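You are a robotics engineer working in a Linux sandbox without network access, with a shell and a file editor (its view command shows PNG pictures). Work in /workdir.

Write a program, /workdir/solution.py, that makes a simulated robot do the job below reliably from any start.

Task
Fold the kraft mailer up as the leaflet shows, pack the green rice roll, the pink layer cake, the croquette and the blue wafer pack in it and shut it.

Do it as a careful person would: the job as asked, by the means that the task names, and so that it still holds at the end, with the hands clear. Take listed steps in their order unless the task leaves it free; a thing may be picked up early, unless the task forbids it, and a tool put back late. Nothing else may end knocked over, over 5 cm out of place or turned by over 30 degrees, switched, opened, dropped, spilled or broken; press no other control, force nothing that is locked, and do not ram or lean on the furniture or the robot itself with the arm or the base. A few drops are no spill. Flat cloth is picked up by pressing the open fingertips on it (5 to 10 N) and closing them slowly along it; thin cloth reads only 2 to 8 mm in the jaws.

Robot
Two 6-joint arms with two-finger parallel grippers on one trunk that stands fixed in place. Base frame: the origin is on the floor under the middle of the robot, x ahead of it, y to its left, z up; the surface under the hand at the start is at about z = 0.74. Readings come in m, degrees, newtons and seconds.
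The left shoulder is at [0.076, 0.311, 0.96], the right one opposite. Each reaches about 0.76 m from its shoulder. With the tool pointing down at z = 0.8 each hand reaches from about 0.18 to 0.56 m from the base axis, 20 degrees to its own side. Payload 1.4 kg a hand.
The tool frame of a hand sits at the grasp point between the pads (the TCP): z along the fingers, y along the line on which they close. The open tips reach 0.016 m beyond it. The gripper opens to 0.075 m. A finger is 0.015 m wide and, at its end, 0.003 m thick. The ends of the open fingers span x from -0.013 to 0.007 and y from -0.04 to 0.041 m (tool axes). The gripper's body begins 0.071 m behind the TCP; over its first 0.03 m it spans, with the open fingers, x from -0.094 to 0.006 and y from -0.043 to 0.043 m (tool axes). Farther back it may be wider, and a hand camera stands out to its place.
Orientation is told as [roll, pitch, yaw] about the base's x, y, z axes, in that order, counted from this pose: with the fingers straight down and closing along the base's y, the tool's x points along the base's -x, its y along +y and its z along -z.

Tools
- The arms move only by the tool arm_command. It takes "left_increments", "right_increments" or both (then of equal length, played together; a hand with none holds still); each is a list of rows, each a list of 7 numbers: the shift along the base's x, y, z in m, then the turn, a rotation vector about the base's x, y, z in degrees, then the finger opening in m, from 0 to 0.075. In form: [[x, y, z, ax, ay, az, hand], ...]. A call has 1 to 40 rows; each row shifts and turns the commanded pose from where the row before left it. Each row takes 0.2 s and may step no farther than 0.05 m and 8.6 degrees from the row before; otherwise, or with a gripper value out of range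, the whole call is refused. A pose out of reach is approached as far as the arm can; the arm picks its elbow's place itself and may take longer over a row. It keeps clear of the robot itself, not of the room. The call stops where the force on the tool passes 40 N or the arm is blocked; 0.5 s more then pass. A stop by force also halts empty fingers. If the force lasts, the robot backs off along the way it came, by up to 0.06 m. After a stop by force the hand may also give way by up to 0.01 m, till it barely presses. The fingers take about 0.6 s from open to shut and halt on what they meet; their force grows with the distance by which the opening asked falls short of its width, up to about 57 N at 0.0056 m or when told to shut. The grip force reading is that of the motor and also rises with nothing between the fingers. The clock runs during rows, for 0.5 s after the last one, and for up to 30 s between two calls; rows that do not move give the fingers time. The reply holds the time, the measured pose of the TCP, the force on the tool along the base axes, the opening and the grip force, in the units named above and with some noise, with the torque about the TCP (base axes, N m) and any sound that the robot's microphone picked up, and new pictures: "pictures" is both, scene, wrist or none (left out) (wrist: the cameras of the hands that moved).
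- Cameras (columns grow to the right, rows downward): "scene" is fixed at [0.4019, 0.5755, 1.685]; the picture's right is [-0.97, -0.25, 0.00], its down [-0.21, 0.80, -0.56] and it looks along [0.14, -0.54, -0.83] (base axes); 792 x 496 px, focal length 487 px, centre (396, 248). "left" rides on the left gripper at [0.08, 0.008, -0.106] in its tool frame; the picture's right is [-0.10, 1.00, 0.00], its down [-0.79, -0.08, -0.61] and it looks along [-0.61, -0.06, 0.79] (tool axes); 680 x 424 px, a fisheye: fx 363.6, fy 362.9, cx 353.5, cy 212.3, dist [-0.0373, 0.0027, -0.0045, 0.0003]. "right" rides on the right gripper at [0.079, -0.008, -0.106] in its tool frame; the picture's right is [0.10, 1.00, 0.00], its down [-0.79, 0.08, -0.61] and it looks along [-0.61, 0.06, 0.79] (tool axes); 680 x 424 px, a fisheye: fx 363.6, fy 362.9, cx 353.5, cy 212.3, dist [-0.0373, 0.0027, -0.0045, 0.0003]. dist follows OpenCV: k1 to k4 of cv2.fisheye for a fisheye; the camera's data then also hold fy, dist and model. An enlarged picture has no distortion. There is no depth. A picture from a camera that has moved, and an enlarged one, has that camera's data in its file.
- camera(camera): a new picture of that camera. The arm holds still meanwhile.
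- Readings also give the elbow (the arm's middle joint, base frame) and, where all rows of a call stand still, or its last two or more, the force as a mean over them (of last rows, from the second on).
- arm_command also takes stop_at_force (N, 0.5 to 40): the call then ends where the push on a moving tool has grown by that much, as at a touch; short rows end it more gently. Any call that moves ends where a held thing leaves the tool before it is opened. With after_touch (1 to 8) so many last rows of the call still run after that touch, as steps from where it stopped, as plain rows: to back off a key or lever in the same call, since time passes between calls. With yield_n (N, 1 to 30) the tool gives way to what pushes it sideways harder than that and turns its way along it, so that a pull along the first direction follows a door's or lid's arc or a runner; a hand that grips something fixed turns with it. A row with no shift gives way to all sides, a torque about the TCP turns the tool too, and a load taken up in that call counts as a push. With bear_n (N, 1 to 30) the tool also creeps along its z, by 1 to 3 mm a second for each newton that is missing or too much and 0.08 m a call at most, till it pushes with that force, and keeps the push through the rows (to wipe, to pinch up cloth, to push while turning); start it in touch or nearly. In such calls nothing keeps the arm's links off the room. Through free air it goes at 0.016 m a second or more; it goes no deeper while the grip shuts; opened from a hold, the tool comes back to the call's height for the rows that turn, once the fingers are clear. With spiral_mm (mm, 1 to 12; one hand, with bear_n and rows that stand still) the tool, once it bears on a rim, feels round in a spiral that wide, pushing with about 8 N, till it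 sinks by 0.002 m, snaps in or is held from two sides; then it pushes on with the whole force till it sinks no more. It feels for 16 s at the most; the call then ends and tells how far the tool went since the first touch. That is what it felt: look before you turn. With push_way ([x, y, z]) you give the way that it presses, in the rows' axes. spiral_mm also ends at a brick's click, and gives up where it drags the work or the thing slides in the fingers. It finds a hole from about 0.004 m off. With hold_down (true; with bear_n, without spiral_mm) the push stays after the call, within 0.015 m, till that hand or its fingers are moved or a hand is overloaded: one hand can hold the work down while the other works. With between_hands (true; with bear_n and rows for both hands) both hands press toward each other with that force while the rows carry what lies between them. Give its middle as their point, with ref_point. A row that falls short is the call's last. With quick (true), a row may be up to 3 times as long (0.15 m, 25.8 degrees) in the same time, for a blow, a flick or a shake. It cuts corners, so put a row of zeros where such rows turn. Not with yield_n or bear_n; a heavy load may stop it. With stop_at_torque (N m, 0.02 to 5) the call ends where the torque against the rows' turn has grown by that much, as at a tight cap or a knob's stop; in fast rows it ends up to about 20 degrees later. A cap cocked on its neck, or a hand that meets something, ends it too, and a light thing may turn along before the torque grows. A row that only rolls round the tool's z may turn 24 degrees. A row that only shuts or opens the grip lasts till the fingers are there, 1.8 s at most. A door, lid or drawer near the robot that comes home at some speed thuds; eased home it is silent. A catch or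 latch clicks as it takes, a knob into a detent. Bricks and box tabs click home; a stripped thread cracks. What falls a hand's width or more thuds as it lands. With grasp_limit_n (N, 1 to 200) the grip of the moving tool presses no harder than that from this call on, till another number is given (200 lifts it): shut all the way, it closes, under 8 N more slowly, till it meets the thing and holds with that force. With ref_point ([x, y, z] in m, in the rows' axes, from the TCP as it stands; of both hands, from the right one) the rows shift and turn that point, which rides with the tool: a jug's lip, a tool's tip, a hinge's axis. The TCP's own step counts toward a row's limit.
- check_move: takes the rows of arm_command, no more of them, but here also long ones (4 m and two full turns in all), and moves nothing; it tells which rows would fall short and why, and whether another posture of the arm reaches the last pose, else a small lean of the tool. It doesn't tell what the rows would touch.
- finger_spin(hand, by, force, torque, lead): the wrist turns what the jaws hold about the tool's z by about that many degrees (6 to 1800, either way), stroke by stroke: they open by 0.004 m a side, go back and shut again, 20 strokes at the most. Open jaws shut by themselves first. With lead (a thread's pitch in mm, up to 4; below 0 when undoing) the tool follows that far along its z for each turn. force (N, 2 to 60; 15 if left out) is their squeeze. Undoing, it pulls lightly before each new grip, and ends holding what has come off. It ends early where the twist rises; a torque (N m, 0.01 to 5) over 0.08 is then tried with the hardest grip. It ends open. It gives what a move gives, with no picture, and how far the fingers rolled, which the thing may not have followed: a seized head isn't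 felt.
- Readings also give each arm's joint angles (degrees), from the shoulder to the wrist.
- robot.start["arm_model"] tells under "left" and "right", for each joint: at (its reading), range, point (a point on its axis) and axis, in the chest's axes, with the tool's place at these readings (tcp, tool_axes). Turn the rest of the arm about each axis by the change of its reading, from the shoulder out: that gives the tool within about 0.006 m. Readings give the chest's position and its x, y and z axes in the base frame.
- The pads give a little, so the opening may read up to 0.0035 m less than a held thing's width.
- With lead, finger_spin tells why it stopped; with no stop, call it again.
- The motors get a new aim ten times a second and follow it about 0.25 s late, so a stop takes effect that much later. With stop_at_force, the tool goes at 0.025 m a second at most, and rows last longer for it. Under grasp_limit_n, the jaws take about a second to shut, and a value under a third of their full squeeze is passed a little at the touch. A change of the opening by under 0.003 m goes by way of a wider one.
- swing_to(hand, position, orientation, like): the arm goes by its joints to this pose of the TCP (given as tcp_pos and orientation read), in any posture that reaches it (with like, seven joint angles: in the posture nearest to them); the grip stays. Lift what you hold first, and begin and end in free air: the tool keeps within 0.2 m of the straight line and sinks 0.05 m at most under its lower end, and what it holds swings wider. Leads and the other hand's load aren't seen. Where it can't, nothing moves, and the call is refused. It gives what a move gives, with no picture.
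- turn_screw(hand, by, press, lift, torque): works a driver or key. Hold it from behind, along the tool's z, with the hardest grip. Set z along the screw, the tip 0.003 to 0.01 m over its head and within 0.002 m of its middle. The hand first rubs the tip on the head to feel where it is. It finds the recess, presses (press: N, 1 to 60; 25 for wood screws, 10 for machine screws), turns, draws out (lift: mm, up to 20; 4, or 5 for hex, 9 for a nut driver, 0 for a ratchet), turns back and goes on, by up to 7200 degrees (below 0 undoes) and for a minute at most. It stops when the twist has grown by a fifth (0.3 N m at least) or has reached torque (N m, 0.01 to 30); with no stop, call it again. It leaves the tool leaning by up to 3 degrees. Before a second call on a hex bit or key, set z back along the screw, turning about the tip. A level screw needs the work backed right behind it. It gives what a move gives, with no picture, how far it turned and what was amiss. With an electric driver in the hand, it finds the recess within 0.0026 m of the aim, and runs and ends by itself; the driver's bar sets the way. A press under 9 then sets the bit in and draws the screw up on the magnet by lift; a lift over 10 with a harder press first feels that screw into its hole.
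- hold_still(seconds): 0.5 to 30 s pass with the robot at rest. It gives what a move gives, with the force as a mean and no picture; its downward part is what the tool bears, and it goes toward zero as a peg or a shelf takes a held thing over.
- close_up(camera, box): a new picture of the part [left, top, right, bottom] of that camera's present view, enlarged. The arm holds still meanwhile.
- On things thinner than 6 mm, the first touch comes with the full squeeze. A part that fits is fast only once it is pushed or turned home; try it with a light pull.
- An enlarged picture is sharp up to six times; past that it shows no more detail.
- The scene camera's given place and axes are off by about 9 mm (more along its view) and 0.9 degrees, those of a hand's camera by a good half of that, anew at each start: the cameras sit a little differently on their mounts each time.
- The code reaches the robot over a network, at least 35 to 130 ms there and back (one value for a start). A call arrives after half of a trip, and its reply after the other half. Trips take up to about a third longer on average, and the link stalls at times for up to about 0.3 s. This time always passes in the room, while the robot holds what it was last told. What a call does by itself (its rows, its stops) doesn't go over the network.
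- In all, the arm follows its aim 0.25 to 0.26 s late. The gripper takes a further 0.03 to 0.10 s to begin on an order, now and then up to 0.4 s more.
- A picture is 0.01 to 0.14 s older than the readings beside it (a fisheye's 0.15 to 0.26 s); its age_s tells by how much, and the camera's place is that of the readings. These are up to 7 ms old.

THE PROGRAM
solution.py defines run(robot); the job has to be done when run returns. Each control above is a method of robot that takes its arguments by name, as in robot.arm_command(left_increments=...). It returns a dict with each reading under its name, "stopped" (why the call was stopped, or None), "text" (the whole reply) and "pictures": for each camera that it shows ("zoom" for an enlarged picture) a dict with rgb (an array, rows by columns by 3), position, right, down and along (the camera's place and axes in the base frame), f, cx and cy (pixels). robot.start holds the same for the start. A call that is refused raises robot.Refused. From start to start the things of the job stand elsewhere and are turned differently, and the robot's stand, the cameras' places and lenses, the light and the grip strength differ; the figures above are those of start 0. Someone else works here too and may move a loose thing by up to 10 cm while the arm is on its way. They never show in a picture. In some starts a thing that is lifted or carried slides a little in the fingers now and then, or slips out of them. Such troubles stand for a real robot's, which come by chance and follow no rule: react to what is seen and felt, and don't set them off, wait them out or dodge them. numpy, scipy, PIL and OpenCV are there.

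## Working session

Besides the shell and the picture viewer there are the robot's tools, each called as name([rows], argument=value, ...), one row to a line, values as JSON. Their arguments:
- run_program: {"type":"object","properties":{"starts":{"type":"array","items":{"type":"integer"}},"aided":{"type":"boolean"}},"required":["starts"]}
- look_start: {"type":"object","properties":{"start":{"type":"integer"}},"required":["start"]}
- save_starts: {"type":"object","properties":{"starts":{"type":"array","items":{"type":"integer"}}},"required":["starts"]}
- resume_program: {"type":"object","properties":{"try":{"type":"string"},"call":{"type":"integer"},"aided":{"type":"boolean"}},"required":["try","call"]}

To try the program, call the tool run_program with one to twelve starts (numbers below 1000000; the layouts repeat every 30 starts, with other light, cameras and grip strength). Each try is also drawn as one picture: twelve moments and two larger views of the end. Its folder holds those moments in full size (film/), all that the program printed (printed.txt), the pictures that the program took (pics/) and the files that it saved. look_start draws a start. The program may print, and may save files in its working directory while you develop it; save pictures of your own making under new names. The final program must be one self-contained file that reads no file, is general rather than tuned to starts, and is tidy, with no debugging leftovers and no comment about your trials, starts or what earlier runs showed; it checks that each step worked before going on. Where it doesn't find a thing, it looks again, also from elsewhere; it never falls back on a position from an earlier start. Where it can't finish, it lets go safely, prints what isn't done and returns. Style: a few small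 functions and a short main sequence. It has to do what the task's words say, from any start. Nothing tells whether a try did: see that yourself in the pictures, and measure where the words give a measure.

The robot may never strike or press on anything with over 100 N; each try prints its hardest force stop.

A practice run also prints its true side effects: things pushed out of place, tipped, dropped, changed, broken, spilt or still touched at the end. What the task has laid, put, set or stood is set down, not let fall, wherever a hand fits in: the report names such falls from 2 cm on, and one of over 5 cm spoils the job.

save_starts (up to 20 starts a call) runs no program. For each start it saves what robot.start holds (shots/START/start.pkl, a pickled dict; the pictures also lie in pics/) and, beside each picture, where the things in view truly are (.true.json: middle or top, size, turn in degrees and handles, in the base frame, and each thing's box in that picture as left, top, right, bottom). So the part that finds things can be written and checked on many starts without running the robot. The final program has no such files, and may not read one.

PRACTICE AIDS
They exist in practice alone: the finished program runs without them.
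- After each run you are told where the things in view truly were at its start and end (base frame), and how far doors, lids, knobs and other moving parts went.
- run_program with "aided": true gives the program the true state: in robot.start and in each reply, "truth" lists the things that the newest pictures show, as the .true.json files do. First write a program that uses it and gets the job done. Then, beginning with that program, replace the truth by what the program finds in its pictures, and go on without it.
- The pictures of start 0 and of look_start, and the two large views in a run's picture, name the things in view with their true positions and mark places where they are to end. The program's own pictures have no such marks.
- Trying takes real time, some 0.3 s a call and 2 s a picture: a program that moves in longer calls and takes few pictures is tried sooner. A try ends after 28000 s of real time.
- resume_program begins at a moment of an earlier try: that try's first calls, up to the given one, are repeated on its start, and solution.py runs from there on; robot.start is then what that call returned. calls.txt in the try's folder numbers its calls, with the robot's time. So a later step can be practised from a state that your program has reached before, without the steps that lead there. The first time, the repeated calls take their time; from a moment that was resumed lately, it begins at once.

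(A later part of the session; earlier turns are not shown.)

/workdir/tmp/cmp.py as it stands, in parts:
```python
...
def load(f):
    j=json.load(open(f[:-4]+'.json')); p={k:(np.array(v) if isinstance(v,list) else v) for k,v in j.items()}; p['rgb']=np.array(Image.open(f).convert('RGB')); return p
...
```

```bash
cd /workdir; cp tmp/solution_133.py solution.py; grep -H -E "RETRY|FAILED|  ! .*(stop|force|block)" runs/134_*/log.txt | cut -c10-200; echo; head -40 runs/134_start331/log.txt | cut -c1-200; cat src/e_find.py | sed -n 1,60p; cat src/f_flat.py
```

```text
start330/log.txt:  ! 224 stopped in row 7 (left hand): the held thing left the tool; the commanded pose is now the  
start330/log.txt:  ! 225 stopped in row 1 (left hand): the held thing left the tool; the commanded pose is now the  
start331/log.txt:RETRY lay_out the blank could not be slid into place
start331/log.txt:RETRY lay_out the blank could not be slid into place
start331/log.txt:RETRY lay_out the blank could not be slid into place
start331/log.txt:FAILED the blank could not be slid into place
start333/log.txt:  ! 193 stopped in row 7 (right hand): the held thing left the tool; the commanded pose is now the 
start339/log.txt:  ! 220 stopped in row 7 (right hand): the held thing left the tool; the commanded pose is now the 
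start339/log.txt:  ! 221 stopped in row 1 (right hand): the held thing left the tool; the commanded pose is now the 
start339/log.txt:  ! 273 stopped in row 10 (left hand): the held thing left the tool; the commanded pose is now the 
start340/log.txt:  ! 218 stopped in row 7 (right hand): the held thing left the tool; the commanded pose is now the 
start340/log.txt:  ! 219 stopped in row 1 (right hand): the held thing left the tool; the commanded pose is now the 
start342/log.txt:  ! 124 stopped in row 2 (right hand): the force on the tool passed its limit at 40 N (the reading 
start342/log.txt:RETRY raise_front a hand was stopped on its way
start342/log.txt:  ! 148 stopped in row 11 (right hand): the force on the tool passed its limit at 40 N (the readin 
start342/log.txt:RETRY raise_front a hand was stopped on its way
start342/log.txt:  ! 246 stopped in row 7 (right hand): the held thing left the tool; the commanded pose is now the 

== look_round 0
5 l204 r226 s255 0.59 E(513,-95,48) T-E(-13,-1,1)
== lay_out 17
table 0.276 [-0.308, 0.243] -0.002 1
22 l197 r221 s255 0.97 E(513,-94,48) T-E(-13,-2,1)
off [-90.9  25.    0. ] -48.4
31 l135 r142 s182 0.96 E(405,-78,35) T-E(-13,-2,-0)
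off [7.6 0.1 0. ] -35.4
40 l129 r143 s176 0.96 E(400,-78,24) T-E(-13,-2,-0)
off [ 3.4 -4.9  0. ] -24.2
49 l119 r146 s176 0.96 E(398,-80,20) T-E(-12,-2,1)
off [ 1.2 -4.7  0. ] -20.4
58 l119 r150 s178 0.96 E(399,-80,19) T-E(-13,-2,-0)
off [-0.4 -4.7  0. ] -19.4
67 l120 r146 s178 0.96 E(399,-81,19) T-E(-12,-1,0)
off [-1.4 -4.4  0. ] -18.7
76 l122 r151 s179 0.96 E(400,-81,17) T-E(-13,-2,-0)
off [-3.  -4.4  0. ] -17.2
85 l122 r137 s178 0.97 E(399,-81,17) T-E(-12,-2,0)
off [-3.3 -4.4  0. ] -16.8
94 l123 r140 s178 0.96 E(399,-81,16) T-E(-12,-2,1)
off [-3.6 -4.4  0. ] -16.5
103 l119 r143 s179 0.96 E(399,-82,16) T-E(-13,-1,-0)
off [-3.3 -4.5  0. ] -16.3
112 l125 r140 s180 0.96 E(399,-82,16) T-E(-12,-1,-0)
off [-3.5 -4.2  0. ] -16.0
121 l124 r138 s179 0.96 E(399,-82,16) T-E(-13,-1,0)
off [-3.5 -4.4  0. ] -15.8
130 l124 r142 s178 0.96 E(399,-82,16) T-E(-13,-1,0)
off [-3.8 -4.5  0. ] -15.7
RETRY lay_out the blank could not be slid into place
144 l169 r85 s142 0.96 E(401,-85,15) T-E(-15,2,-0)
table 0.276 [-0.308, 0.243] -0.002 1
149 l126 r142 s178 0.97 E(400,-85,15) T-E(-14,2,-0)
off [-5.4 -1.6  0. ] -15.3
158 l123 r150 s182 0.96 E(399,-84,14) T-E(-15,1,-0)
off [-5.1 -2.4  0. ] -14.1
167 l123 r144 s179 0.96 E(399,-84,14) T-E(-15,1,0)
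off [-5.3 -2.6  0. ] -13.8
176 l122 r148 s178 0.96 E(398,-84,13) T-E(-14,2,-0)


# ---------------------------------------------------------------- finding things

CELL = 0.004
GRID = np.stack(np.meshgrid(np.arange(0.1, 0.85, CELL), np.arange(-0.72, 0.66, CELL), TABLE, indexing='ij'), -1)[:, :, 0]


def from_above(cam, image, z=TABLE):
    """A picture laid out on the grid of the table, zero where it does not reach."""
    points = GRID + UP * (z - TABLE)
    return sample(image, project(cam, points)) * (unit(points - cam['position']) @ cam['along'] > 0.4)


def blank_rings():
    """A band just inside and one just outside the flat blank's outline, centred on the base panel."""
    size = int(0.32 / CELL)
    mask = np.zeros((2 * size + 1, 2 * size + 1), np.uint8)
    for _, _, _, outline in PANELS.values():
        cv2.fillPoly(mask, [np.round(np.array(outline)[:, ::-1] / 1000 / CELL + size).astype(np.int32)], 1)
    disc = cv2.getStructuringElement(cv2.MORPH_ELLIPSE, (11, 11))
    return (mask - cv2.erode(mask, disc)).astype(np.float32), (cv2.dilate(mask, disc) - mask).astype(np.float32)


def find_blank(belief, pictures):
    """The place at which the flat blank best fits all pictures."""
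    maps = []
    for picture in pictures:
        cam, (warm, light) = belief.camera(picture)[0], warmth(picture['rgb'])
        maps.append([from_above(cam, (test & (light > 50)).astype(np.float32)) for test in (warm > 0.09, warm < -0.05)])
    rings, best = blank_rings(), (0.0, None)
    size = len(rings[0])
    for yaw in range(-180, 180, 4):
        warp = cv2.getRotationMatrix2D((size // 2, size // 2), yaw, 1.0)
        inner, outer = (cv2.warpAffine(ring, warp, (size, size)) / ring.sum() for ring in rings)
        total = 0.0
        for kraft, blue in maps:
            fit = (cv2.filter2D(kraft, -1, inner - 0.5 * outer, borderType=cv2.BORDER_CONSTANT)
                   + cv2.filter2D(blue, -1, outer - inner, borderType=cv2.BORDER_CONSTANT)) / 2
            total = total + cv2.dilate(fit, np.ones((7, 7))) + 0.2 * fit
        if total.max() > best[0]:
            best = (total.max(), [*GRID[np.unravel_index(total.argmax(), total.shape)][:2], np.radians(yaw)])
    return best[1]


def table_edge(belief, pictures):
    """The x of the table's near edge."""
    table = np.zeros(GRID.shape[:2], bool)
    for picture in pictures:
        warm, light = (from_above(belief.camera(picture)[0], image) for image in warmth(picture['rgb']))
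        table |= (light > 95) & (warm < -0.06) & (np.abs(GRID[..., 1]) < 0.45)
    rows = cv2.erode(table.astype(np.uint8), np.ones((7, 7))).sum(1) > 10
    return GRID[rows.argmax(), 0, 0] - 3 * CELL




# ---------------------------------------------------------------- the flat blank

def survey(rig, middle, calibrate=False):
    """Look at the flat blank from above with both hands and the scene camera."""
    rig.travel({name: (np.array([0.38, 0.5 * middle + side * 0.27, 0.97]), tool_axes(UP, side * LEFT), 0.075)
                for name, side in SIDE.items()})
    pictures = [rig.picture(camera) for camera in (*HANDS, 'scene')]
    belief = rig.belief
    for picture, hand in zip(pictures, rig.hands.values()):
        if calibrate:
            belief.calibrate_mount(picture, hand.tcp, hand.tool, hand.opening)
    belief.x[belief.CARD][:3] = find_blank(belief, pictures)
    belief.loosen(12, 3)
    belief.update(pictures)
    return pictures


def drag(rig, shift, angle, force=10.0):
    """Press on the blank with both hands, and slide and turn it under them."""
    hub = rig.belief.card().at(*HUB, 1.6)
    shift, angle = shift / 0.72, angle / 0.72 + np.clip(angle, -6, 6)
    above, landing, slide = {}, {}, {}
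    for name, side in SIDE.items():
        way = np.array([hub + s * shift + spin(UP, (s - 0.5) * angle) @ LEFT * side * 0.085
                        for s in np.linspace(0, 1, 5)])
        way = np.vstack([way, way[-1] + 0.016 * unit(way[-1] - way[-2])])
        axes = [rig.hands[name].within_reach(p, tool_axes(leaning(side * LEFT, 10), -AHEAD)) for p in way]
        above[name] = [(way[0] + UP * z, axes[0], 0.0) for z in (0.05, 0.012)]
        landing[name] = [(way[0] - UP * 0.006, None, None)]
        slide[name] = [(way[0], None, None, -force * UP)] + [
            (p, R, None, force * (0.42 * ahead - UP)) for p, R, ahead in zip(way, axes, unit(np.gradient(way, axis=0)))]
    rig.move(above, speed=0.045)
    rig.move(landing, speed=0.004)
    rig.move(slide, speed=0.015)
    rig.move({name: [(hand.pose()[0], None, None), (hand.pose()[0] + UP * 0.05, None, None)]
              for name, hand in rig.hands.items()})


def tray_edge(rig, name):
    """The y at which the tray on one hand's side begins, as told by the two snacks that lie side by side in it."""
    a, b = (search(rig, snack)[0] for snack in SNACKS if snack.hand == name)
    along = unit(a - b)
    tray = (a + b) / 2 + np.mgrid[-0.1:0.1:21j, -0.075:0.075:16j].reshape(2, -1).T @ [along, np.cross(UP, along)]
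    return SIDE[name] * np.min(SIDE[name] * tray[tray[:, 0] < 0.62, 1], initial=0.4)


def look_round(rig):
    """Find the blank, the table's edge and the room between the trays."""
    rig.belief.table_edge = table_edge(rig.belief, survey(rig, 0.0, calibrate=True))
    rig.room = tray_edge(rig, 'right'), tray_edge(rig, 'left')


def lay_out(rig):
    """Bring the blank between the trays, with its front wall towards one hand and its lid towards the other."""
    edge, (x, middle, _) = rig.belief.table_edge, rig.station(0.245, 0.38)
    side = 1 if middle + 0.03 * rig.belief.card().axes[0, 0] > 0 else -1
    rig.lid_hand, rig.front_hand = HANDS[::side]
    yaw = 90 * side - 90
    log('table', round(edge, 3), np.round(rig.room, 3).tolist(), round(middle, 3), side)  #D
    for _ in range(13):
        survey(rig, middle)
        card = rig.belief.card()
        angle = wrap(yaw - card.yaw)
        y = rig.station(0.28, 0.38)[1] if abs(angle) > 50 else middle - 0.03 * side
        shift = np.array([max(x, edge + 0.1), y, TABLE]) - card.at(*HUB, 0)
        log('off', 1000 * shift, round(angle, 1))  #D
        if abs(angle) < 8 and np.linalg.norm(shift) < 0.02:
            return
        most = 50 if np.linalg.norm(shift) < 0.06 else 15
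        drag(rig, shift * min(1.0, 0.09 / np.linalg.norm(shift)), np.clip(angle, -most, most))
    raise Failed('the blank could not be slid into place')
```

View /workdir/runs/134_start331/film.png

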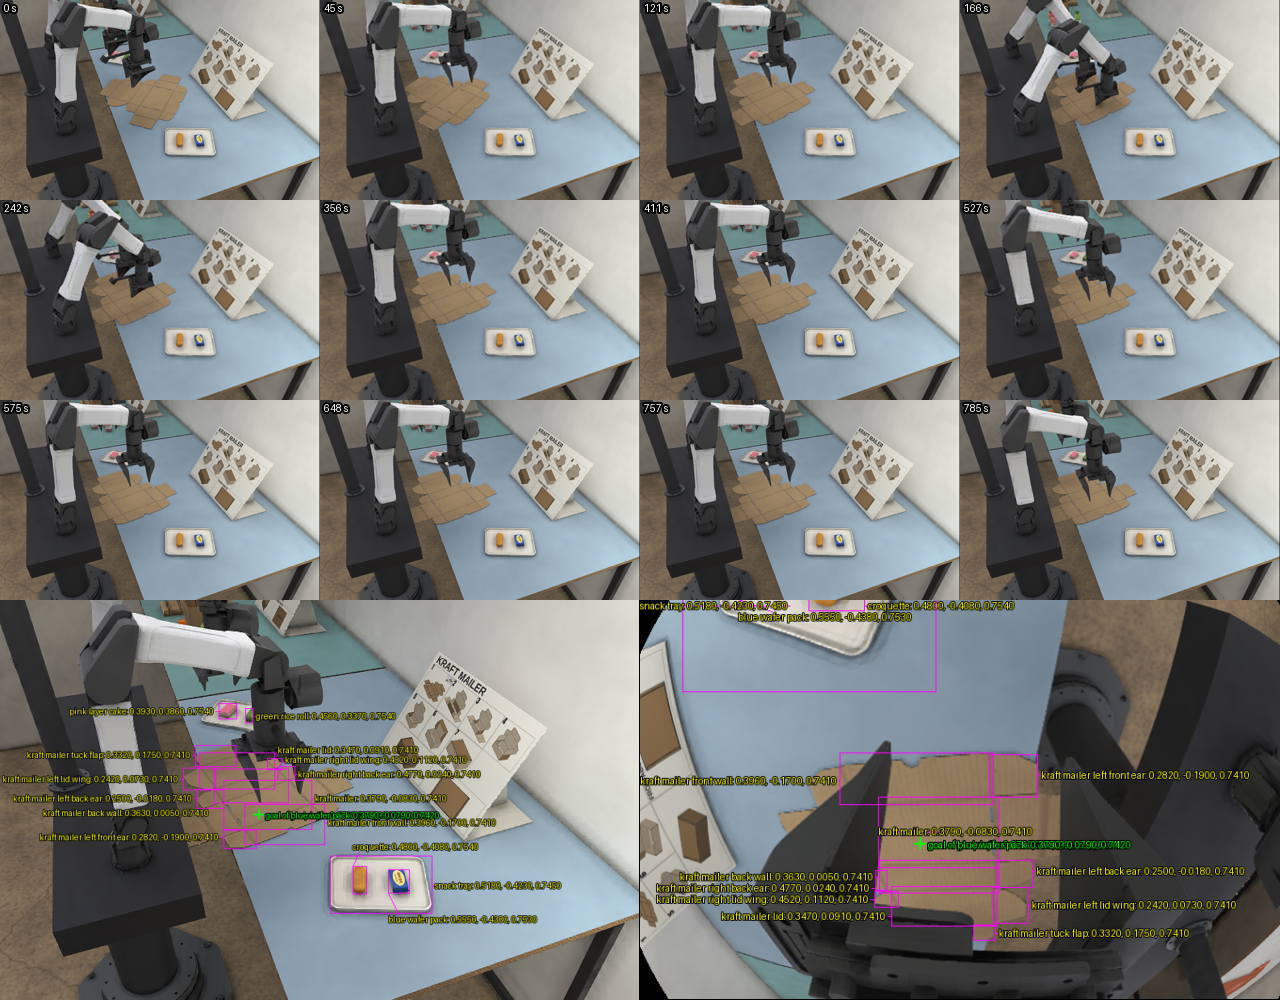

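```bash
cd /workdir; cat > tmp/dr.py <<'E'
import pickle,sys,numpy as np
np.set_printoptions(precision=1,suppress=True,linewidth=220)
run=sys.argv[1]
for n in range(int(sys.argv[2]),int(sys.argv[3])+1):
    r=pickle.load(open(f'runs/{run}/rec/{n:04d}.pkl','rb'))
    if r['call']!='arm_command': continue
    o=[n]
    for h in('left','right'):
        k=r['kw'].get(h+'_increments')
        o+=[h[0],len(k) if k else 0,'cmd',np.sum(k,0)[:3]*1000 if k else '','at',np.array(r[h+'_tcp_pos'])*1000,'F',np.array(r[h+'_wrist_force'])]
    print(*o,[l for l in r['text'].split('\n') if l.startswith('hardest')])
E
python tmp/dr.py 134_start331 23 76; echo; python tmp/dr.py 134_start330 23 48; for d in runs/134_*; do echo $d $(grep '^off' $d/log.txt | head -8| awk '{print $NF}' | tr '\n' ' '); done
```

```text
23 l 14 cmd [  64.8 -238.5 -225.1] at [434.2  34.5 763.8] F [ 2.5 -1.   2. ] r 14 cmd [ 105.2  127.4 -221.4] at [ 473.  -150.2  764.6] F [ 4.1  1.  -0.5] []
24 l 5 cmd [ -0.4   0.2 -17.9] at [433.4  33.3 757.9] F [0.  0.8 4.9] r 5 cmd [ -0.5  -0.1 -17.9] at [ 472.7 -150.3  759.4] F [-1.  -1.1  5.6] []
25 l 17 cmd [-121.1   59.6   -8.7] at [353.   67.4 756. ] F [ 6.9 -0.1  9.9] r 17 cmd [-198.3   22.3   -1.1] at [ 323.4 -114.   757. ] F [ 7.1 -1.7 12.2] []
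26 l 5 cmd [ 48.7 -24.3  79.7] at [358.1  65.9 807.7] F [ 2.1 -1.4 -2.2] r 5 cmd [59.3 12.9 71.4] at [ 330.4 -114.2  810.2] F [ 0.4  0.  -1.3] []
27 l 14 cmd [  8.4 207.3 178. ] at [368.5 271.8 986.7] F [ 3.7 -2.3  0.9] r 14 cmd [  34.5 -166.7  175. ] at [ 366.7 -278.8  984.8] F [-1.2  0.3 -0.8] []
32 l 14 cmd [ -53.6 -221.1 -228.9] at [314.4  53.7 764.2] F [-0.3  0.3  1.5] r 14 cmd [  26.   161.5 -225.7] at [ 391.4 -118.6  765.4] F [0.1 0.6 1.6] []
33 l 5 cmd [ -0.4   0.3 -17.8] at [315.   53.  757.3] F [-3.4  3.2  7.9] r 5 cmd [ -0.4  -0.2 -17.8] at [ 393.1 -119.   759.1] F [-4.  -2.2  7.6] []
34 l 13 cmd [110.    6.2 -15. ] at [373.4  61.7 760.5] F [-10.3   3.4  10.9] r 13 cmd [-104.6   -2.1   -2.7] at [ 343.5 -107.9  757.1] F [ 7.4 -2.8 10.4] []
35 l 5 cmd [-52.5   0.2  86.6] at [370.6  59.1 812.1] F [ 0.5  0.7 -2. ] r 5 cmd [63.2 12.6 71.2] at [ 349.9 -106.5  810.1] F [-2.9 -0.9 -0.4] []
36 l 14 cmd [ -4.9 214.8 174.3] at [366.  272.  985.8] F [-0.3 -1.2 -0.5] r 14 cmd [  14.4 -172.   174.5] at [ 364.5 -279.2  986.4] F [4.1 2.2 0.2] []
41 l 14 cmd [ -37.8 -212.6 -228.1] at [328.3  61.3 759.9] F [1.  0.7 1.5] r 14 cmd [  21.2  161.9 -225.1] at [ 387.7 -117.8  764.5] F [ 1.9 -0.1  1.6] []
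42 l 5 cmd [ -0.4   0.3 -17.8] at [329.2  61.5 757.2] F [-1.9  2.6  8.9] r 5 cmd [ -0.4  -0.2 -17.8] at [ 387.9 -118.3  759. ] F [ 0.9 -0.1  7.5] []
43 l 13 cmd [ 83.9  -0.5 -13.5] at [363.6  61.8 759.9] F [-8.2  2.6 11.6] r 13 cmd [-93.3 -14.7  -3.8] at [ 350.5 -116.   756.6] F [ 5.4 -1.3  9.4] []
44 l 5 cmd [-50.2  -1.9  84.6] at [360.1  57.7 810.8] F [ 0.5  0.3 -1.3] r 5 cmd [65.1 17.  72. ] at [ 356.5 -115.   811.5] F [ 5.4  3.1 -2. ] []
45 l 14 cmd [  4.5 214.8 174.7] at [366.5 272.8 986.3] F [ 3.2 -2.3  0.1] r 14 cmd [   7.3 -163.9  174.7] at [ 364.8 -280.6  983. ] F [ 2.4  1.1 -0.1] []
50 l 14 cmd [ -31.9 -211.8 -228.2] at [337.7  61.  762.3] F [ 0.8 -0.1  1.3] r 14 cmd [  19.7  160.4 -225.1] at [ 386.7 -121.   764.3] F [ 1.9 -0.1  0.9] []
51 l 5 cmd [ -0.4   0.3 -17.8] at [337.4  61.5 757.3] F [1.2 0.6 8.7] r 5 cmd [ -0.4  -0.2 -17.8] at [ 385.8 -120.9  759.2] F [-2.9 -2.2  8.2] []
52 l 9 cmd [ 73.8   0.2 -13. ] at [358.3  61.2 759.6] F [-9.   2.1 10.2] r 9 cmd [-89.4 -15.9  -4.1] at [ 359.1 -118.8  756.5] F [ 9.  -0.5  8.9] []
53 l 5 cmd [-51.1  -4.1  83.9] at [355.1  59.8 810.5] F [-3.5  1.4 -1.2] r 5 cmd [71.4 16.8 72.5] at [ 364.9 -117.2  809.7] F [-1.2  0.7 -1.3] []
54 l 14 cmd [  9.6 215.5 174.9] at [364.9 271.  986.6] F [-0.2 -0.5 -0.6] r 14 cmd [  -1.3 -161.2  174.4] at [ 365.3 -276.4  982.8] F [ 3.5  1.1 -0.2] []
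59 l 14 cmd [ -29.2 -211.7 -228.2] at [339.2  63.5 763.6] F [0.6 0.4 2. ] r 14 cmd [  20.3  160.3 -224.9] at [ 387.1 -118.7  763.4] F [1.1 0.5 0.9] []
60 l 5 cmd [ -0.4   0.3 -17.8] at [338.2  62.9 757.2] F [1.2 1.5 7.2] r 5 cmd [ -0.4  -0.2 -17.8] at [ 387.3 -118.4  758.7] F [-1.4 -1.4  7.2] []
61 l 9 cmd [ 69.5  -0.  -12.8] at [355.   62.1 760. ] F [-14.    3.7  11.6] r 9 cmd [-89.6 -16.5  -4.2] at [ 361.  -118.   756.3] F [ 7.1 -1.2  8.7] []
62 l 5 cmd [-52.9  -3.   84.1] at [350.2  61.6 812.6] F [-1.6  0.9 -3.5] r 5 cmd [73.2 18.3 72.5] at [ 363.1 -117.4  807.3] F [ 1.6  1.1 -1.3] []
63 l 14 cmd [ 13.1 214.4 174.6] at [364.3 270.  984.8] F [-2.3 -1.3 -3.1] r 14 cmd [  -3.4 -161.9  174.5] at [ 362.9 -278.2  982.6] F [-0.9  0.6 -4. ] []
68 l 14 cmd [ -27.7 -211.8 -228.2] at [337.2  63.  761.9] F [0.8 0.  0.9] r 14 cmd [  20.6  159.7 -224.9] at [ 386.6 -121.5  761.5] F [0.1 0.2 2.1] []
69 l 5 cmd [ -0.4   0.3 -17.8] at [337.8  63.5 757.3] F [-6.5  4.7  8.7] r 5 cmd [ -0.4  -0.2 -17.8] at [ 386.7 -121.1  759. ] F [-1.8 -1.6  8. ] []
70 l 9 cmd [ 66.9   0.6 -12.6] at [355.5  62.6 760. ] F [-11.6   3.5  11.2] r 9 cmd [-89.6 -16.1  -4.3] at [ 355.6 -118.7  756.9] F [ 8.8 -2.2  8.8] []
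71 l 5 cmd [-51.4  -3.   84. ] at [352.9  58.1 811. ] F [ 0.2  0.1 -2.3] r 5 cmd [67.2 17.7 72.8] at [ 360.3 -116.9  809.8] F [-0.4 -0.2 -2.7] []
72 l 14 cmd [ 12.7 213.9 174.5] at [365.6 271.6 988.4] F [-1.7 -0.4 -2.1] r 14 cmd [   2.3 -161.1  174.2] at [ 364.5 -277.2  981.5] F [-0.7  1.1 -1.2] []

24 l 14 cmd [ -17.  -200.9 -220.5] at [365.4  62.7 783.1] F [0.5 0.4 2.5] r 14 cmd [  79.9  204.2 -227.5] at [463.  -70.3 765.7] F [0.2 0.2 1.8] []
25 l 5 cmd [  0.4  -0.2 -18. ] at [367.4  62.2 764.4] F [-0.8  0.7  1.4] r 5 cmd [ -0.2  -0.1 -18. ] at [461.6 -68.  757.7] F [-3.3 -1.9  3.4] []
26 l 16 cmd [110.6  15.1 -11. ] at [467.7  83.  758.9] F [-5.8  2.8  2. ] r 16 cmd [-150.1    9.9   -7. ] at [349.2 -42.  758.1] F [ 4.5 -1.7  9.5] []
27 l 5 cmd [-7.1  7.1 67.2] at [469.2  87.  812.3] F [-1.5 -0.1 -2. ] r 5 cmd [44.3 12.5 76.3] at [354.2 -43.9 811.7] F [3.8 3.8 0. ] []
28 l 14 cmd [-90.5 186.5 182.9] at [ 380.5  268.8 1000.2] F [ 0.9 -0.8 -2.3] r 14 cmd [  27.3 -233.   181.9] at [ 380.8 -274.8  992.3] F [-0.6  0.4 -1. ] []
33 l 14 cmd [ -23.4 -160.6 -221.6] at [355.5 110.7 780.3] F [1.6 0.7 2. ] r 14 cmd [   2.5  225.6 -232.6] at [383.5 -54.1 766. ] F [0.3 0.1 1. ] []
34 l 5 cmd [  0.4  -0.2 -18. ] at [357.4 109.6 764. ] F [2.2 0.9 2.2] r 5 cmd [ -0.2  -0.1 -18. ] at [383.9 -52.4 757.7] F [-2.8 -2.3  5. ] []
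35 l 17 cmd [  96.8 -100.1  -11.6] at [446.5  17.4 760. ] F [-6.9  4.2  4.1] r 17 cmd [   6.6 -135.5   -7.8] at [ 401.6 -160.   756. ] F [-0.1  3.2  7.7] []
36 l 5 cmd [-6.1  7.4 68.9] at [446.4  16.8 811.7] F [-2.6  1.5 -3.3] r 5 cmd [14.5 26.3 74.3] at [ 402.7 -159.3  810.1] F [ 4.2  2.3 -1.7] []
37 l 14 cmd [-66.9 252.1 182.1] at [ 379.9  266.4 1000.4] F [ 6.5 -1.1  3. ] r 14 cmd [ -23.5 -114.4  184. ] at [ 380.5 -273.1  991.1] F [ 1.6  0.5 -1.1] []
42 l 14 cmd [   5.6 -243.8 -219.1] at [388.1  28.8 786. ] F [0.9 0.2 1.6] r 14 cmd [  41.9  143.9 -232.3] at [ 424.9 -132.2  766.7] F [2.8 0.  1.3] []
43 l 5 cmd [  0.4  -0.2 -18. ] at [387.6  26.2 767.5] F [-0.7 -0.1  0.8] r 5 cmd [ -0.2  -0.1 -18. ] at [ 425.1 -131.8  756.6] F [-1.2 -1.   5.7] []
44 l 9 cmd [ 72.5  56.6 -15.5] at [444.6  78.4 758.8] F [-6.2  1.1  3.8] r 9 cmd [-81.9  29.2  -7.5] at [379.6 -93.6 757.6] F [ 6.2 -0.6  7.3] []
45 l 5 cmd [-12.5  -3.1  68.8] at [443.   80.9 812.7] F [ 0.7  0.6 -1.4] r 5 cmd [42.4  8.2 75.1] at [383.9 -94.2 811.1] F [-1.5 -0.7 -1.7] []
46 l 14 cmd [-65.5 190.4 184. ] at [381.5 268.4 998. ] F [-1.2  0.4 -1.5] r 14 cmd [  -1.8 -180.6  181.8] at [ 380.  -271.4  993.5] F [-4.6 -0.3 -3.7] []
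runs/134_start330 -64.2 -28.9 -19.0 -2.8
runs/134_start331 -48.4 -35.4 -24.2 -20.4 -19.4 -18.7 -17.2 -16.8
runs/134_start332 -77.2 -57.4 -15.9 -9.6 -4.4
runs/134_start333 64.7 25.2 2.7
runs/134_start335 91.8 74.2 34.9 19.5 1.5
runs/134_start337 -31.2 -9.4 -4.8
runs/134_start338 124.5 103.8 60.3 33.3 7.8
runs/134_start339 144.9 128.5 80.5 36.8 -1.4 2.2
runs/134_start340 -47.0 -25.4 -7.6
runs/134_start341 78.4 37.0 4.3 0.4
runs/134_start342 -48.2 -32.8 -4.8
runs/134_start346 95.9 88.1 42.3 20.1 5.4
```

```bash
cd /workdir; sed -n '/^== turn_round/,/^== first_ears/p' runs/134_start342/log.txt | cut -c1-220; python rr.py 134_start342 right 116 175 | cut -c1-330; cat src/g_walls.py
```

```text
== turn_round 91
95 r118 0.99 E(385,-108,4) T-E(2,2,1)
take right front [ 0.7  1.5 -1.1]
103 l166 1.00 E(437,3,-75) T-E(-0,2,1) front 77/76 back 74/76
110 l199 r211 1.00 E(440,3,-74) T-E(0,2,1)
== raise_front 110
113 l97 1.00 E(440,3,-74) T-E(0,2,1) front 48/48
take left front [-0.8  0.3  0.2]
119 r237 0.98 E(427,2,-90) T-E(2,3,0) front 88/90
  ! 124 stopped in row 2 (right hand): the force on the tool passed its limit at 40 N (the reading 
RETRY raise_front a hand was stopped on its way
134 l183 r196 s171 0.81>0.92 JUMP {'front': -40} E(443,-0,-93) T-E(1,4,0)
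137 l88 0.99 E(442,0,-93) T-E(2,4,0) front 50/51
take left front [-1.6  2.6  1.5]
143 r242 0.98 E(429,2,-90) T-E(1,2,1) front 88/89
  ! 148 stopped in row 11 (right hand): the force on the tool passed its limit at 40 N (the readin 
RETRY raise_front a hand was stopped on its way
158 l196 r189 s186 0.91 E(445,7,-99) T-E(1,3,1) feL -8/0 feR -8/3
161 l112 0.98 E(443,7,-99) T-E(3,3,1) front 78/80 back 72/71 feL -8/0 feR -8/3
take left front [ 3.6 -4.8  0.3]
167 r208 0.98 E(417,1,-90) T-E(2,2,-0) front 90/91 feL -8/0 feR -8/3
179 l218 r236 0.99 E(419,2,-90) T-E(1,2,0) feL -41/-41 feR -45/-44
== first_ears 179
116 223.9 {'l': 12} [ 365.3 -246.8  969. ] F [-1.2, 0.2, -1.3] w 0.0752 0.0  
117 227.1 {'l': 13} [ 365.4 -246.8  968.9] F [-0.4, 0.1, -0.7] w 0.0752 0.0  
118 228.1 {} [ 365.4 -246.8  969. ] F [-2.2, 0.3, -1.0] w 0.0752 0.1  
119 cam right []
120 230.1 {'r': 6} [457.1 -40.8 855.6] F [-4.1, -2.2, -0.5] w 0.0 37.2  
121 231.1 {'r': 2} [450.  -43.1 761.5] F [-0.6, 0.0, 2.3] w 0.0 37.7  
122 232.6 {'r': 5} [451.1 -42.5 759.8] F [-5.9, -2.9, 9.4] w 0.0 37.1  
123 234.0 {'r': 4} [449.8 -43.9 757.7] F [-0.5, -0.9, 19.1] w 0.0 37.6  
124 234.8 {'l': 11} [454.4 -39.5 763.2] F [2.4, 2.3, 0.1] w 0.0 0.1 stopped in row 2 (right hand): the force on the tool passed its limit at 40 N (the readings are from after the stop); the commanded pose is now the measured one ['stopped in row 2 (right hand): the force on the tool passed its limit at 40 N (the readings are fro
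125 236.0 {'l': 3} [454.7 -40.4 763.5] F [1.0, -0.4, 0.1] w 0.0 0.2  
126 238.2 {'l': 8} [454.6 -40.5 763.3] F [0.1, 0.6, 0.6] w 0.0 0.0  
127 239.4 {'r': 3} [453.1 -42.1 763.3] F [1.5, 1.3, 0.4] w 0.024 0.1  
128 241.6 {'r': 8} [441.3 -88.5 860.3] F [0.5, 2.1, -3.2] w 0.024 0.1  
129 243.1 {'l': 4} [441.2 -88.3 860. ] F [-0.8, 0.5, -1.1] w 0.024 0.0  
130 244.6 {'r': 5} [ 359.7 -249.1  970.4] F [2.5, 1.6, -0.4] w 0.075 0.0  
131 245.7 {} [ 359.7 -249.   970.4] F [0.8, 1.1, -0.6] w 0.075 0.1  
132 cam left []
133 cam right []
134 cam scene []
135 258.1 {'l': 8} [ 359.9 -249.1  970.7] F [0.6, 0.8, -0.2] w 0.075 0.0  
136 259.1 {} [ 359.9 -249.1  970.8] F [0.1, 0.5, -0.2] w 0.075 0.0  
137 cam left []
138 261.0 {'l': 5} [ 359.9 -249.2  970.8] F [-0.1, 0.0, -0.4] w 0.075 0.1  
139 263.1 {'l': 5} [ 359.9 -249.2  970.9] F [-0.1, 0.7, -0.4] w 0.075 0.0  
140 266.1 {'l': 12} [ 360.  -249.2  970.9] F [-0.2, 0.4, -0.3] w 0.075 0.1  
141 269.3 {'l': 13} [ 359.9 -249.1  971. ] F [-0.1, 0.1, -0.2] w 0.075 0.0  
142 270.4 {} [ 359.9 -249.1  971. ] F [0.0, -0.1, -0.2] w 0.075 0.0  
143 cam right []
144 272.4 {'r': 6} [452. -46. 852.] F [-5.0, -3.5, 0.5] w 0.0001 37.6  
145 273.4 {'r': 2} [447.9 -47.5 761. ] F [-4.3, -2.0, 2.9] w 0.0001 37.7  
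146 275.0 {'r': 5} [446.9 -46.6 759.5] F [-6.4, -5.5, 12.5] w 0.0001 37.6  
147 276.3 {'r': 4} [445.4 -47.1 757.2] F [-2.2, -1.6, 22.5] w 0.0001 38.0  
148 279.2 {'l': 11} [452.5 -43.8 763.2] F [1.1, 0.6, 1.6] w 0.0001 0.0 stopped in row 11 (right hand): the force on the tool passed its limit at 40 N (the readings are from after the stop); the commanded pose is now the measured one ['stopped in row 11 (right hand): the force on the tool passed its limit at 40 N (the readings ar
149 280.4 {'l': 3} [450.8 -45.  761.8] F [0.2, 0.1, 0.4] w 0.0001 0.0  
150 282.5 {'l': 8} [450.7 -45.  761.7] F [-0.2, -1.0, 1.0] w 0.0001 0.0  
151 283.7 {'r': 3} [451.5 -44.1 763.1] F [0.3, -0.6, 1.6] w 0.0242 0.0  
152 285.9 {'r': 8} [440.4 -87.9 858.4] F [0.1, 0.7, -2.6] w 0.0242 0.1  
153 287.5 {'l': 5} [440.5 -88.  858.2] F [0.0, 1.0, -1.7] w 0.0242 0.1  
154 289.1 {'r': 5} [ 362.9 -247.1  967.3] F [-0.4, -0.4, -0.6] w 0.0747 0.0  
155 290.1 {} [ 362.9 -247.1  967.4] F [0.5, 1.0, -0.1] w 0.0747 0.0  
156 cam left []
157 cam right []
158 cam scene []
159 304.1 {'l': 5} [ 362.9 -247.4  967.5] F [1.6, 0.6, -0.7] w 0.0747 0.1  
160 305.1 {} [ 362.9 -247.4  967.6] F [0.9, 0.8, 0.5] w 0.0747 0.0  
161 cam left []
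162 307.0 {'l': 5} [ 362.9 -247.5  967.6] F [-0.2, 0.9, 0.4] w 0.0747 0.0  
163 308.7 {'l': 5} [ 362.9 -247.4  967.6] F [0.5, 0.5, 0.3] w 0.0747 0.0  
164 310.5 {'l': 6} [ 362.9 -247.5  967.6] F [0.4, 0.3, -0.3] w 0.0747 0.0  
165 313.7 {'l': 13} [ 362.8 -247.5  967.7] F [1.5, 1.4, -0.1] w 0.0747 0.0  
166 314.8 {} [ 362.8 -247.5  967.7] F [0.6, 0.2, 0.0] w 0.0747 0.0  
167 cam right []
168 316.8 {'r': 6} [439.7 -43.2 851.8] F [-6.5, -4.4, 0.3] w 0.0001 36.8  
169 317.8 {'r': 2} [436.2 -44.  761. ] F [-0.3, -0.9, 6.5] w 0.0001 36.2  
170 319.3 {'r': 5} [436.2 -44.4 759.5] F [-4.9, -3.4, 12.5] w 0.0001 36.8  
171 320.9 {'r': 4} [434.2 -44.8 757.1] F [-5.2, -5.3, 24.7] w 0.0001 36.0  
172 323.7 {'l': 11} [434.6 -44.7 757. ] F [-4.1, -4.2, 25.2] w 0.0001 36.4  
173 332.2 {} [435.1 -44.6 757.1] F [-3.9, -4.1, 23.1] w 0.0001 36.0  
174 334.8 {'l': 10} [435.  -44.6 757.2] F [-4.4, -4.3, 24.1] w 0.0001 35.4  
175 336.8 {'r': 7} [430.3 -45.4 852.5] F [-0.7, -0.7, -2.9] w 0.0001 36.8  


# ---------------------------------------------------------------- front and back wall

class Hinge:
    """Places and directions about a crease whose flap points `out` when flat and `up` when folded square."""

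    def __init__(self, point, out, up=UP):
        self.point, self.out, self.up = point, out, up

    def way(self, degrees):
        return self.out * np.cos(np.radians(degrees)) + self.up * np.sin(np.radians(degrees))

    def at(self, degrees, lever, behind=0.0):
        """The place so many mm from the crease along a flap at this angle, and so many behind the flap."""
        return self.point + (lever * self.way(degrees) + behind * self.way(degrees - 90)) / 1000


def scoop(rig, name, hinge, length, angle):
    """Catch the edge of a flap that lies flat with one finger's pad, and raise the flap by an angle.

    A try that slips off still leaves the edge a little off the table, so that the next one gets under it.
    """
    hand, gap, force = rig.hands[name], 0.066, 5.0

    def pad(point, lean, push=np.zeros(3)):
        axes = tool_axes(leaning(hinge.out, lean), np.cross(UP, hinge.out) * SIDE[name])
        return point - hinge.way(-lean) * gap / 2, axes, gap, push

    def beside(off, z, lean, forward=0.0, down=0.0):
        return pad(hinge.at(0, length + off, -z), lean, -forward * hinge.out - down * UP)

    def catch(lean):
        return [beside(off, z, lean, forward, down) for off, z, forward, down in (
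            (9, 10, 0, 0), (9, 5, 0, 0), (9, 1, 0, 0), (9, -1, 0, 2), (6, -1, 2, 3), (2, -1, 4, 3), (-2, -1, force, 3),
            (-2, -1, force, 3), (0, -1, force, 2), (0, -1, force, 0))]

    rig.move({name: [beside(12, 80, 5), beside(12, 12, 5)]}, speed=0.045)
    rig.move({name: [beside(12, z, 4, down=down) for z, down in ((5, 0), (1, 0), (-1, 2), (-1, 4), (-1, 6))]})
    log('table felt', round(1000 * (hand.pose()[0] - hand.aim[0])[2], 1))  #D
    hinge = Hinge(hinge.point + UP * (hand.pose()[0] - hand.aim[0])[2], hinge.out)
    rig.move({name: catch(4) + [beside(0, 1, 4, force), beside(0, 3, 4, force), beside(0, 3, 4), beside(12, 4, 4)]})
    for lean in (4, 4, 2, 2, 6, 6, 4, 4):
        rig.move({name: catch(lean)})
        before = hand.pose()[0] + hinge.way(-lean) * gap / 2
        rig.move({name: [beside(0, z, lean + more, force) for z, more in ((1, 0), (3, 0), (4, 5), (5, 12), (6, 18))]})
        flown = (before - hand.pose()[0] - hinge.way(-lean - 18) * gap / 2) @ hinge.out
        log('scoop', round(1000 * flown), 'at', round(1000 * (before - hinge.at(0, length)) @ hinge.out), round(1000 * (before - hinge.point)[2]))  #D
        if flown < 0.009:
            break
        rig.move({name: [beside(0, 12, lean)]})
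    first = np.degrees(10 / length)
    rig.move({name: [pad(hinge.at(first, length), 38, -force * hinge.out)]
              + [pad(hinge.at(a, length - 15), 38, hinge.way(a + 90) * 150 / length - forward * hinge.out)
                 for a, forward in zip(np.linspace(2 * first, angle, 5), (force, 4, 2, 2, 2))]}, speed=0.02)
    rig.wait(3)
    rig.move({name: [pad(hinge.at(angle - 15, length - 15), 38), pad(hinge.at(angle - 20, length + 25), 38)]})


def sweep(rig, name, hinge, stations, speed=0.025):
    """Push a wall round its crease with the shut fingers, through stations of angle, lever and lean."""
    path = []
    for a, b in zip(stations, stations[1:]):
        for angle, lever, lean in np.linspace(a, b, 2 + int(abs(b[0] - a[0]) / 10))[bool(path):]:
            axes = tool_axes(leaning(hinge.out, lean), np.cross(UP, hinge.out) * SIDE[name])
            push = hinge.way(angle + 90) * np.interp(angle, [20, 60, 135], [0, 130, 190]) / lever
            path.append((hinge.at(angle, lever, 3), axes, 0.0, push))
    rig.move({name: path}, speed=speed)


class Hold:
    """One hand's pinch on a panel, by which it bends that panel's creases and holds or moves the whole box.

    The point and the directions of the wrist and of the hand camera are given in the flat blank.
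    """

    def __init__(self, rig, name, panel, point, wrist, camera, clear=70):
        self.rig, self.name, self.panel, self.clear = rig, name, panel, clear
        self.point, self.wrist, self.camera = np.r_[point, 0.0][:3], unit([*wrist, 0]), unit([*camera, 0])

    def pose(self, card, off=0.0):
        R = card.R[NAMES.index(self.panel)]
        return card.on(self.panel, *(self.point + off * self.wrist)), tool_axes(R @ self.wrist, R @ self.camera)

    def held(self):
        return self.rig.holds.get(self.name) == self.panel

    def take(self):
        """Pinch the panel, unless the hand has it already."""
        rig, name = self.rig, self.name
        if not self.held():
            rig.travel({name: (*self.pose(rig.belief.card(), self.clear), 0.04)})
            card = rig.look(name)
            tip, axes = self.pose(card)
            rig.move({name: [(*self.pose(card, self.clear), 0.04), (tip, axes, 0.04)]}, speed=0.02)
            log('take', name, self.panel, 1000 * (rig.hands[name].pose()[0] - tip) @ axes)  #D
            if (tip - rig.hands[name].pose()[0]) @ axes[:, 2] > 0.01:
                raise Failed(f'the {name} fingers landed on an edge')
            rig.move({name: [(None, None, 0.02), (None, None, 0.01), (None, None, 0.0)]}, rest=2)
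            if rig.hands[name].opening < 0.00055:
                raise Failed(f'the {name} hand missed the panel that it was to pinch')
            rig.holds[name] = self.panel
        return self

    def lead(self, end, lift=0.0, force=3.0):
        """Move the hand as its panel moves when the mailer goes over to another state."""
        belief, pose = self.rig.belief, self.rig.riding(self.name, self.panel)
        path = [(*pose(Card(state)), -force * UP) for state in np.linspace(belief.x[belief.CARD], end, 7)]
        if lift:
            tip = path[-1][0]
            path = ([(tip + UP * lift, axes, 0.0) for tip, axes, _, _ in path[:1] + path]
                    + [(tip + UP * z, None, None) for z in np.linspace(lift, 0, 5)[1:]]
                    + [(tip, None, None, -share * force * UP) for share in (0.5, 1.0)])
        self.rig.move({self.name: path[1:]}, speed=0.02, turning=6)

    def bend(self, angles, force=3.0):
        belief = self.rig.belief
        end = belief.x.copy()
        end[[belief.index(crease) for crease in angles]] = np.radians(list(angles.values()))
        self.lead(end[belief.CARD], force=force)
        for crease, angle in angles.items():
            belief.expect(crease, angle, 3)
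        belief.loosen(3, 1.5)

    def carry(self, x, y, yaw, lift=0.012):
        belief = self.rig.belief
        end = belief.x[belief.CARD].copy()
        end[:3] = x, y, end[2] + np.radians(wrap(yaw - np.degrees(end[2])))
        self.lead(end, lift)
        belief.x[belief.CARD] = end
        belief.loosen(5, 3)

    def roll(self, degrees, force=3.0):
        """Tip the box by so much about its edge on this hand's side."""
        card = self.rig.belief.card()
        (tip, axes), edge = self.rig.hands[self.name].aim, card.at(-SIDE[self.name] * 92, 0, 0)
        R = spin(card.way(0, -SIDE[self.name]), degrees)
        self.rig.move({self.name: [(edge + R @ (tip - edge), R @ axes, 0.0, -force * UP)]}, turning=4)

    def release(self):
        if self.held():
            tip, axes = self.rig.hands[self.name].aim
            self.rig.holds[self.name] = None
            self.rig.move({self.name: [(None, None, width) for width in (0.004, 0.008, 0.014, 0.022, 0.03)]
                           + [(tip - (self.clear + 10) / 1000 * axes[:, 2], None, None)]})
            self.rig.belief.loosen(3, 1.5)


def front_hold(rig, name):
    u = -SIDE[name]
    return Hold(rig, name, 'front', (u * 59, -100), (u * 0.53, -1), (u, 0))


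def flatten_front(rig, name, force):
    """With the outer finger of the hand that pinches it, press the front wall down and let it rise again.

    Returns whether the wall went nearly flat.
    """
    card, hand, gap = rig.belief.card(), rig.hands[name], 0.04
    hinge = Hinge(card.at(-SIDE[name] * 64, -58, 0.8), card.way(0, -1))
    axes = tool_axes(slanted(card, name, 29, 25), card.way(-SIDE[name], 0))
    across = axes[:, 1] * np.sign(axes[:, 1] @ card.way(0, 1)) * gap / 2

    def pad(angle, push=0.0):
        return hinge.at(angle, 51, 2) + across, axes, gap, push * hinge.way(angle + 85)

    rig.holds[name] = None
    rig.move({name: [pad(88), pad(100, 3), pad(115, 4), pad(130, 4.5), pad(145, 7), pad(155, force - 2), pad(163, force)]},
             speed=0.015)
    rig.wait(8)
    peek(rig, name)  #D
    _, ahead, higher = card.local(hand.pose()[0]) - card.local(hand.aim[0])
    rig.move({name: [pad(145, 4), pad(130), pad(115), pad(100), pad(92), (pad(92)[0] - 0.07 * axes[:, 2], None, None)]})
    rig.belief.loosen(3, 1.5)
    if ahead < -12:
        raise Failed('the finger slid off the front wall')
    rig.belief.expect('front', 98, 6)
    for side in 'LR':
        rig.belief.expect('front ear ' + side, -40, 8)
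    return higher < 5


def crease_front(rig):
    """While one hand holds the base down, the other lifts the front wall off the table."""
    card, name, holder, side = rig.belief.card(), rig.front_hand, rig.lid_hand, SIDE[rig.lid_hand]
    rig.press_on(holder, card.at(30 * side, 15, 1.6), tool_axes(leaning(card.way(0, 1), 45), card.way(-side, 0)), 20)
    card = rig.look(name)
    for _ in range(4):
        if card.angle['front'] < 25:
            scoop(rig, name, Hinge(card.at(30 * side, -58, 0.8), card.way(0, -1)), 61, 74)
            rig.belief.expect('front', 25, 12)
            card = rig.look(name, unsure=['front'])
    if card.angle['front'] < 25:
        raise Failed('the front wall could not be lifted off the table')
    rig.move({name: [(card.at(30 * side, -130, 90), None, None)]})
    rig.lift_off(holder)
    rig.belief.expect('front', card.angle['front'] - 6, 5)


def get_under_lid(rig):
    """One hand presses the front wall down, which tips the blank up, and the other slides its fingers under the lid."""
    card, name, tipper, side = rig.belief.card(), rig.lid_hand, rig.front_hand, SIDE[rig.lid_hand]
    axes = tool_axes(leaning(card.way(0, -1), 15), card.way(-side, 0))
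    rig.travel({name: (card.at(0, 330, 90), tool_axes(leaning(card.way(0, 1), 55), card.way(-side, 0)), 0.0),
                tipper: (card.at(0, -80, 90), axes, 0.0)})
    card = rig.look(*HANDS, mm=4)
    front, back = (Hinge(card.at(0, v * 58, 0.8), card.way(0, v)) for v in (-1, 1))
    under, flat = max(4, card.angle['back'] - 12), card.angle['back'] < 16
    arc = [(front.at(angle, 42, -1), None, None) for angle in np.linspace(card.angle['front'] + 20, 0, 8)]
    sweep(rig, name, back, [(under + 12, 275, 55), (under, 265, 55)])
    if flat:
        rig.move({tipper: arc + [(None, None, None, -2 * UP)]}, speed=0.02)
    peek(rig, tipper)  #D
    sweep(rig, name, back, [(under, 265, 55), (under, 205, 55)])
    if flat:
        rig.move({tipper: arc[::-1] + [(card.at(0, -70, 90), None, None)]}, speed=0.02)
        rig.belief.expect('front', 30, 5)
    return under


def raise_back(rig):
    """While one hand holds the base down, the other bends the back wall over until it will stay upright."""
    name, holder, side = rig.lid_hand, rig.front_hand, SIDE[rig.lid_hand]
    under, card = get_under_lid(rig), rig.belief.card()
    rig.press_on(holder, card.at(0, -28, 1.6), tool_axes(leaning(card.way(0, -1), 45), card.way(-side, 0)), 20)
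    rig.belief.expect('back', under + 3, 4)
    rig.belief.expect('lid', 5, 3)
    card = rig.look(*HANDS, mm=5)
    hinge = Hinge(card.at(0, 58, 0.8), card.way(0, 1))
    low = max(under, 30)
    # The lid's crease gives way first if the fingers hurry or rub in along the card, so they go in clear of it.
    sweep(rig, name, hinge, [(under, 205, 55), (64, 208, 55)], speed=0.006)
    sweep(rig, name, hinge, [(64, 208, 55), (low, 205, 55), (low, 150, 55)])
    sweep(rig, name, hinge, [(low, 150, 55), (72, 145, 55)], speed=0.012)
    sweep(rig, name, hinge, [(72, 145, 55), (75, 45, 50), (120, 45, 30), (153, 45, 22)])
    rig.wait(15)
    peek(rig, name)  #D
    sweep(rig, name, hinge, [(153, 45, 22), (70, 45, 35), (55, 80, 45)])
    for crease, angle in (('back', 82), ('lid', 0), ('back ear L', -6), ('back ear R', -6)):
        rig.belief.expect(crease, angle, 6)
    rig.move({name: [(card.at(0, 200, 120), None, None)]}, speed=0.045)
    rig.travel({name: (card.at(-60 * side, 290, 240), tool_axes(UP, side * LEFT), 0.075)})
    rig.lift_off(holder, 0.05)
    if rig.look(*HANDS, unsure=['back']).angle['back'] < 68:
        raise Failed('the back wall did not stay up')


def turn_round(rig):
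    """Carry the mailer round by its front wall, so that this wall faces the robot."""
    name, side = rig.front_hand, SIDE[rig.lid_hand]
    x, y, bearing = rig.station(0.25, 0.42)
    yaw = bearing - 90 + 15 * side
    rig.move({name: [(rig.belief.card().at(20 * side, -150, 110), None, None)]}, speed=0.045)
    hold = Hold(rig, name, 'front', (40 * side, -100), (0, -1), (-side, 0)).take()
    hold.bend({'front': 88})
    rig.wait(4)
    hold.bend({'front': 78})
    hold.carry(x + 0.015, y, yaw)
    rig.look(rig.lid_hand)
    hold.bend({'front': 56})
    hold.carry(x + 0.015 + 0.2 * abs(y), y, yaw, lift=0)
    hold.release()
    rig.belief.expect('front', 50, 8)
    rig.park(name)
    if abs(wrap(rig.look(*HANDS, mm=6, unsure=['front', 'back']).yaw - yaw)) > 25:
        raise Failed('the mailer could not be turned round')


def raise_front(rig):
    """Square the mailer and bend its front wall so far that it stands upright by itself."""
    name, holder, side = rig.lid_hand, rig.front_hand, SIDE[rig.lid_hand]
    x, y, bearing = rig.station(0.25, 0.42)
    hold = front_hold(rig, name).take()
    hold.bend({'front': 90})
    hold.carry(x, y, bearing - 90)
    card = rig.look(holder, unsure=['front', 'back'])
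    if not card.near(x, y, bearing - 90):
        raise Failed('the mailer could not be set square')
    rig.press_on(holder, card.at(44 * side, 30, 1.6), tool_axes(slanted(card, holder, 30, 8), card.way(side, 0)), 16)
    for force in (15, 19, 23):
        hold.take()
        if flatten_front(rig, name, force):
            break
    rig.lift_off(holder)
    rig.park(*HANDS)
    if rig.look(*HANDS, unsure=['front']).angle['front'] < 85:
        raise Failed('the front wall did not stay up')
```

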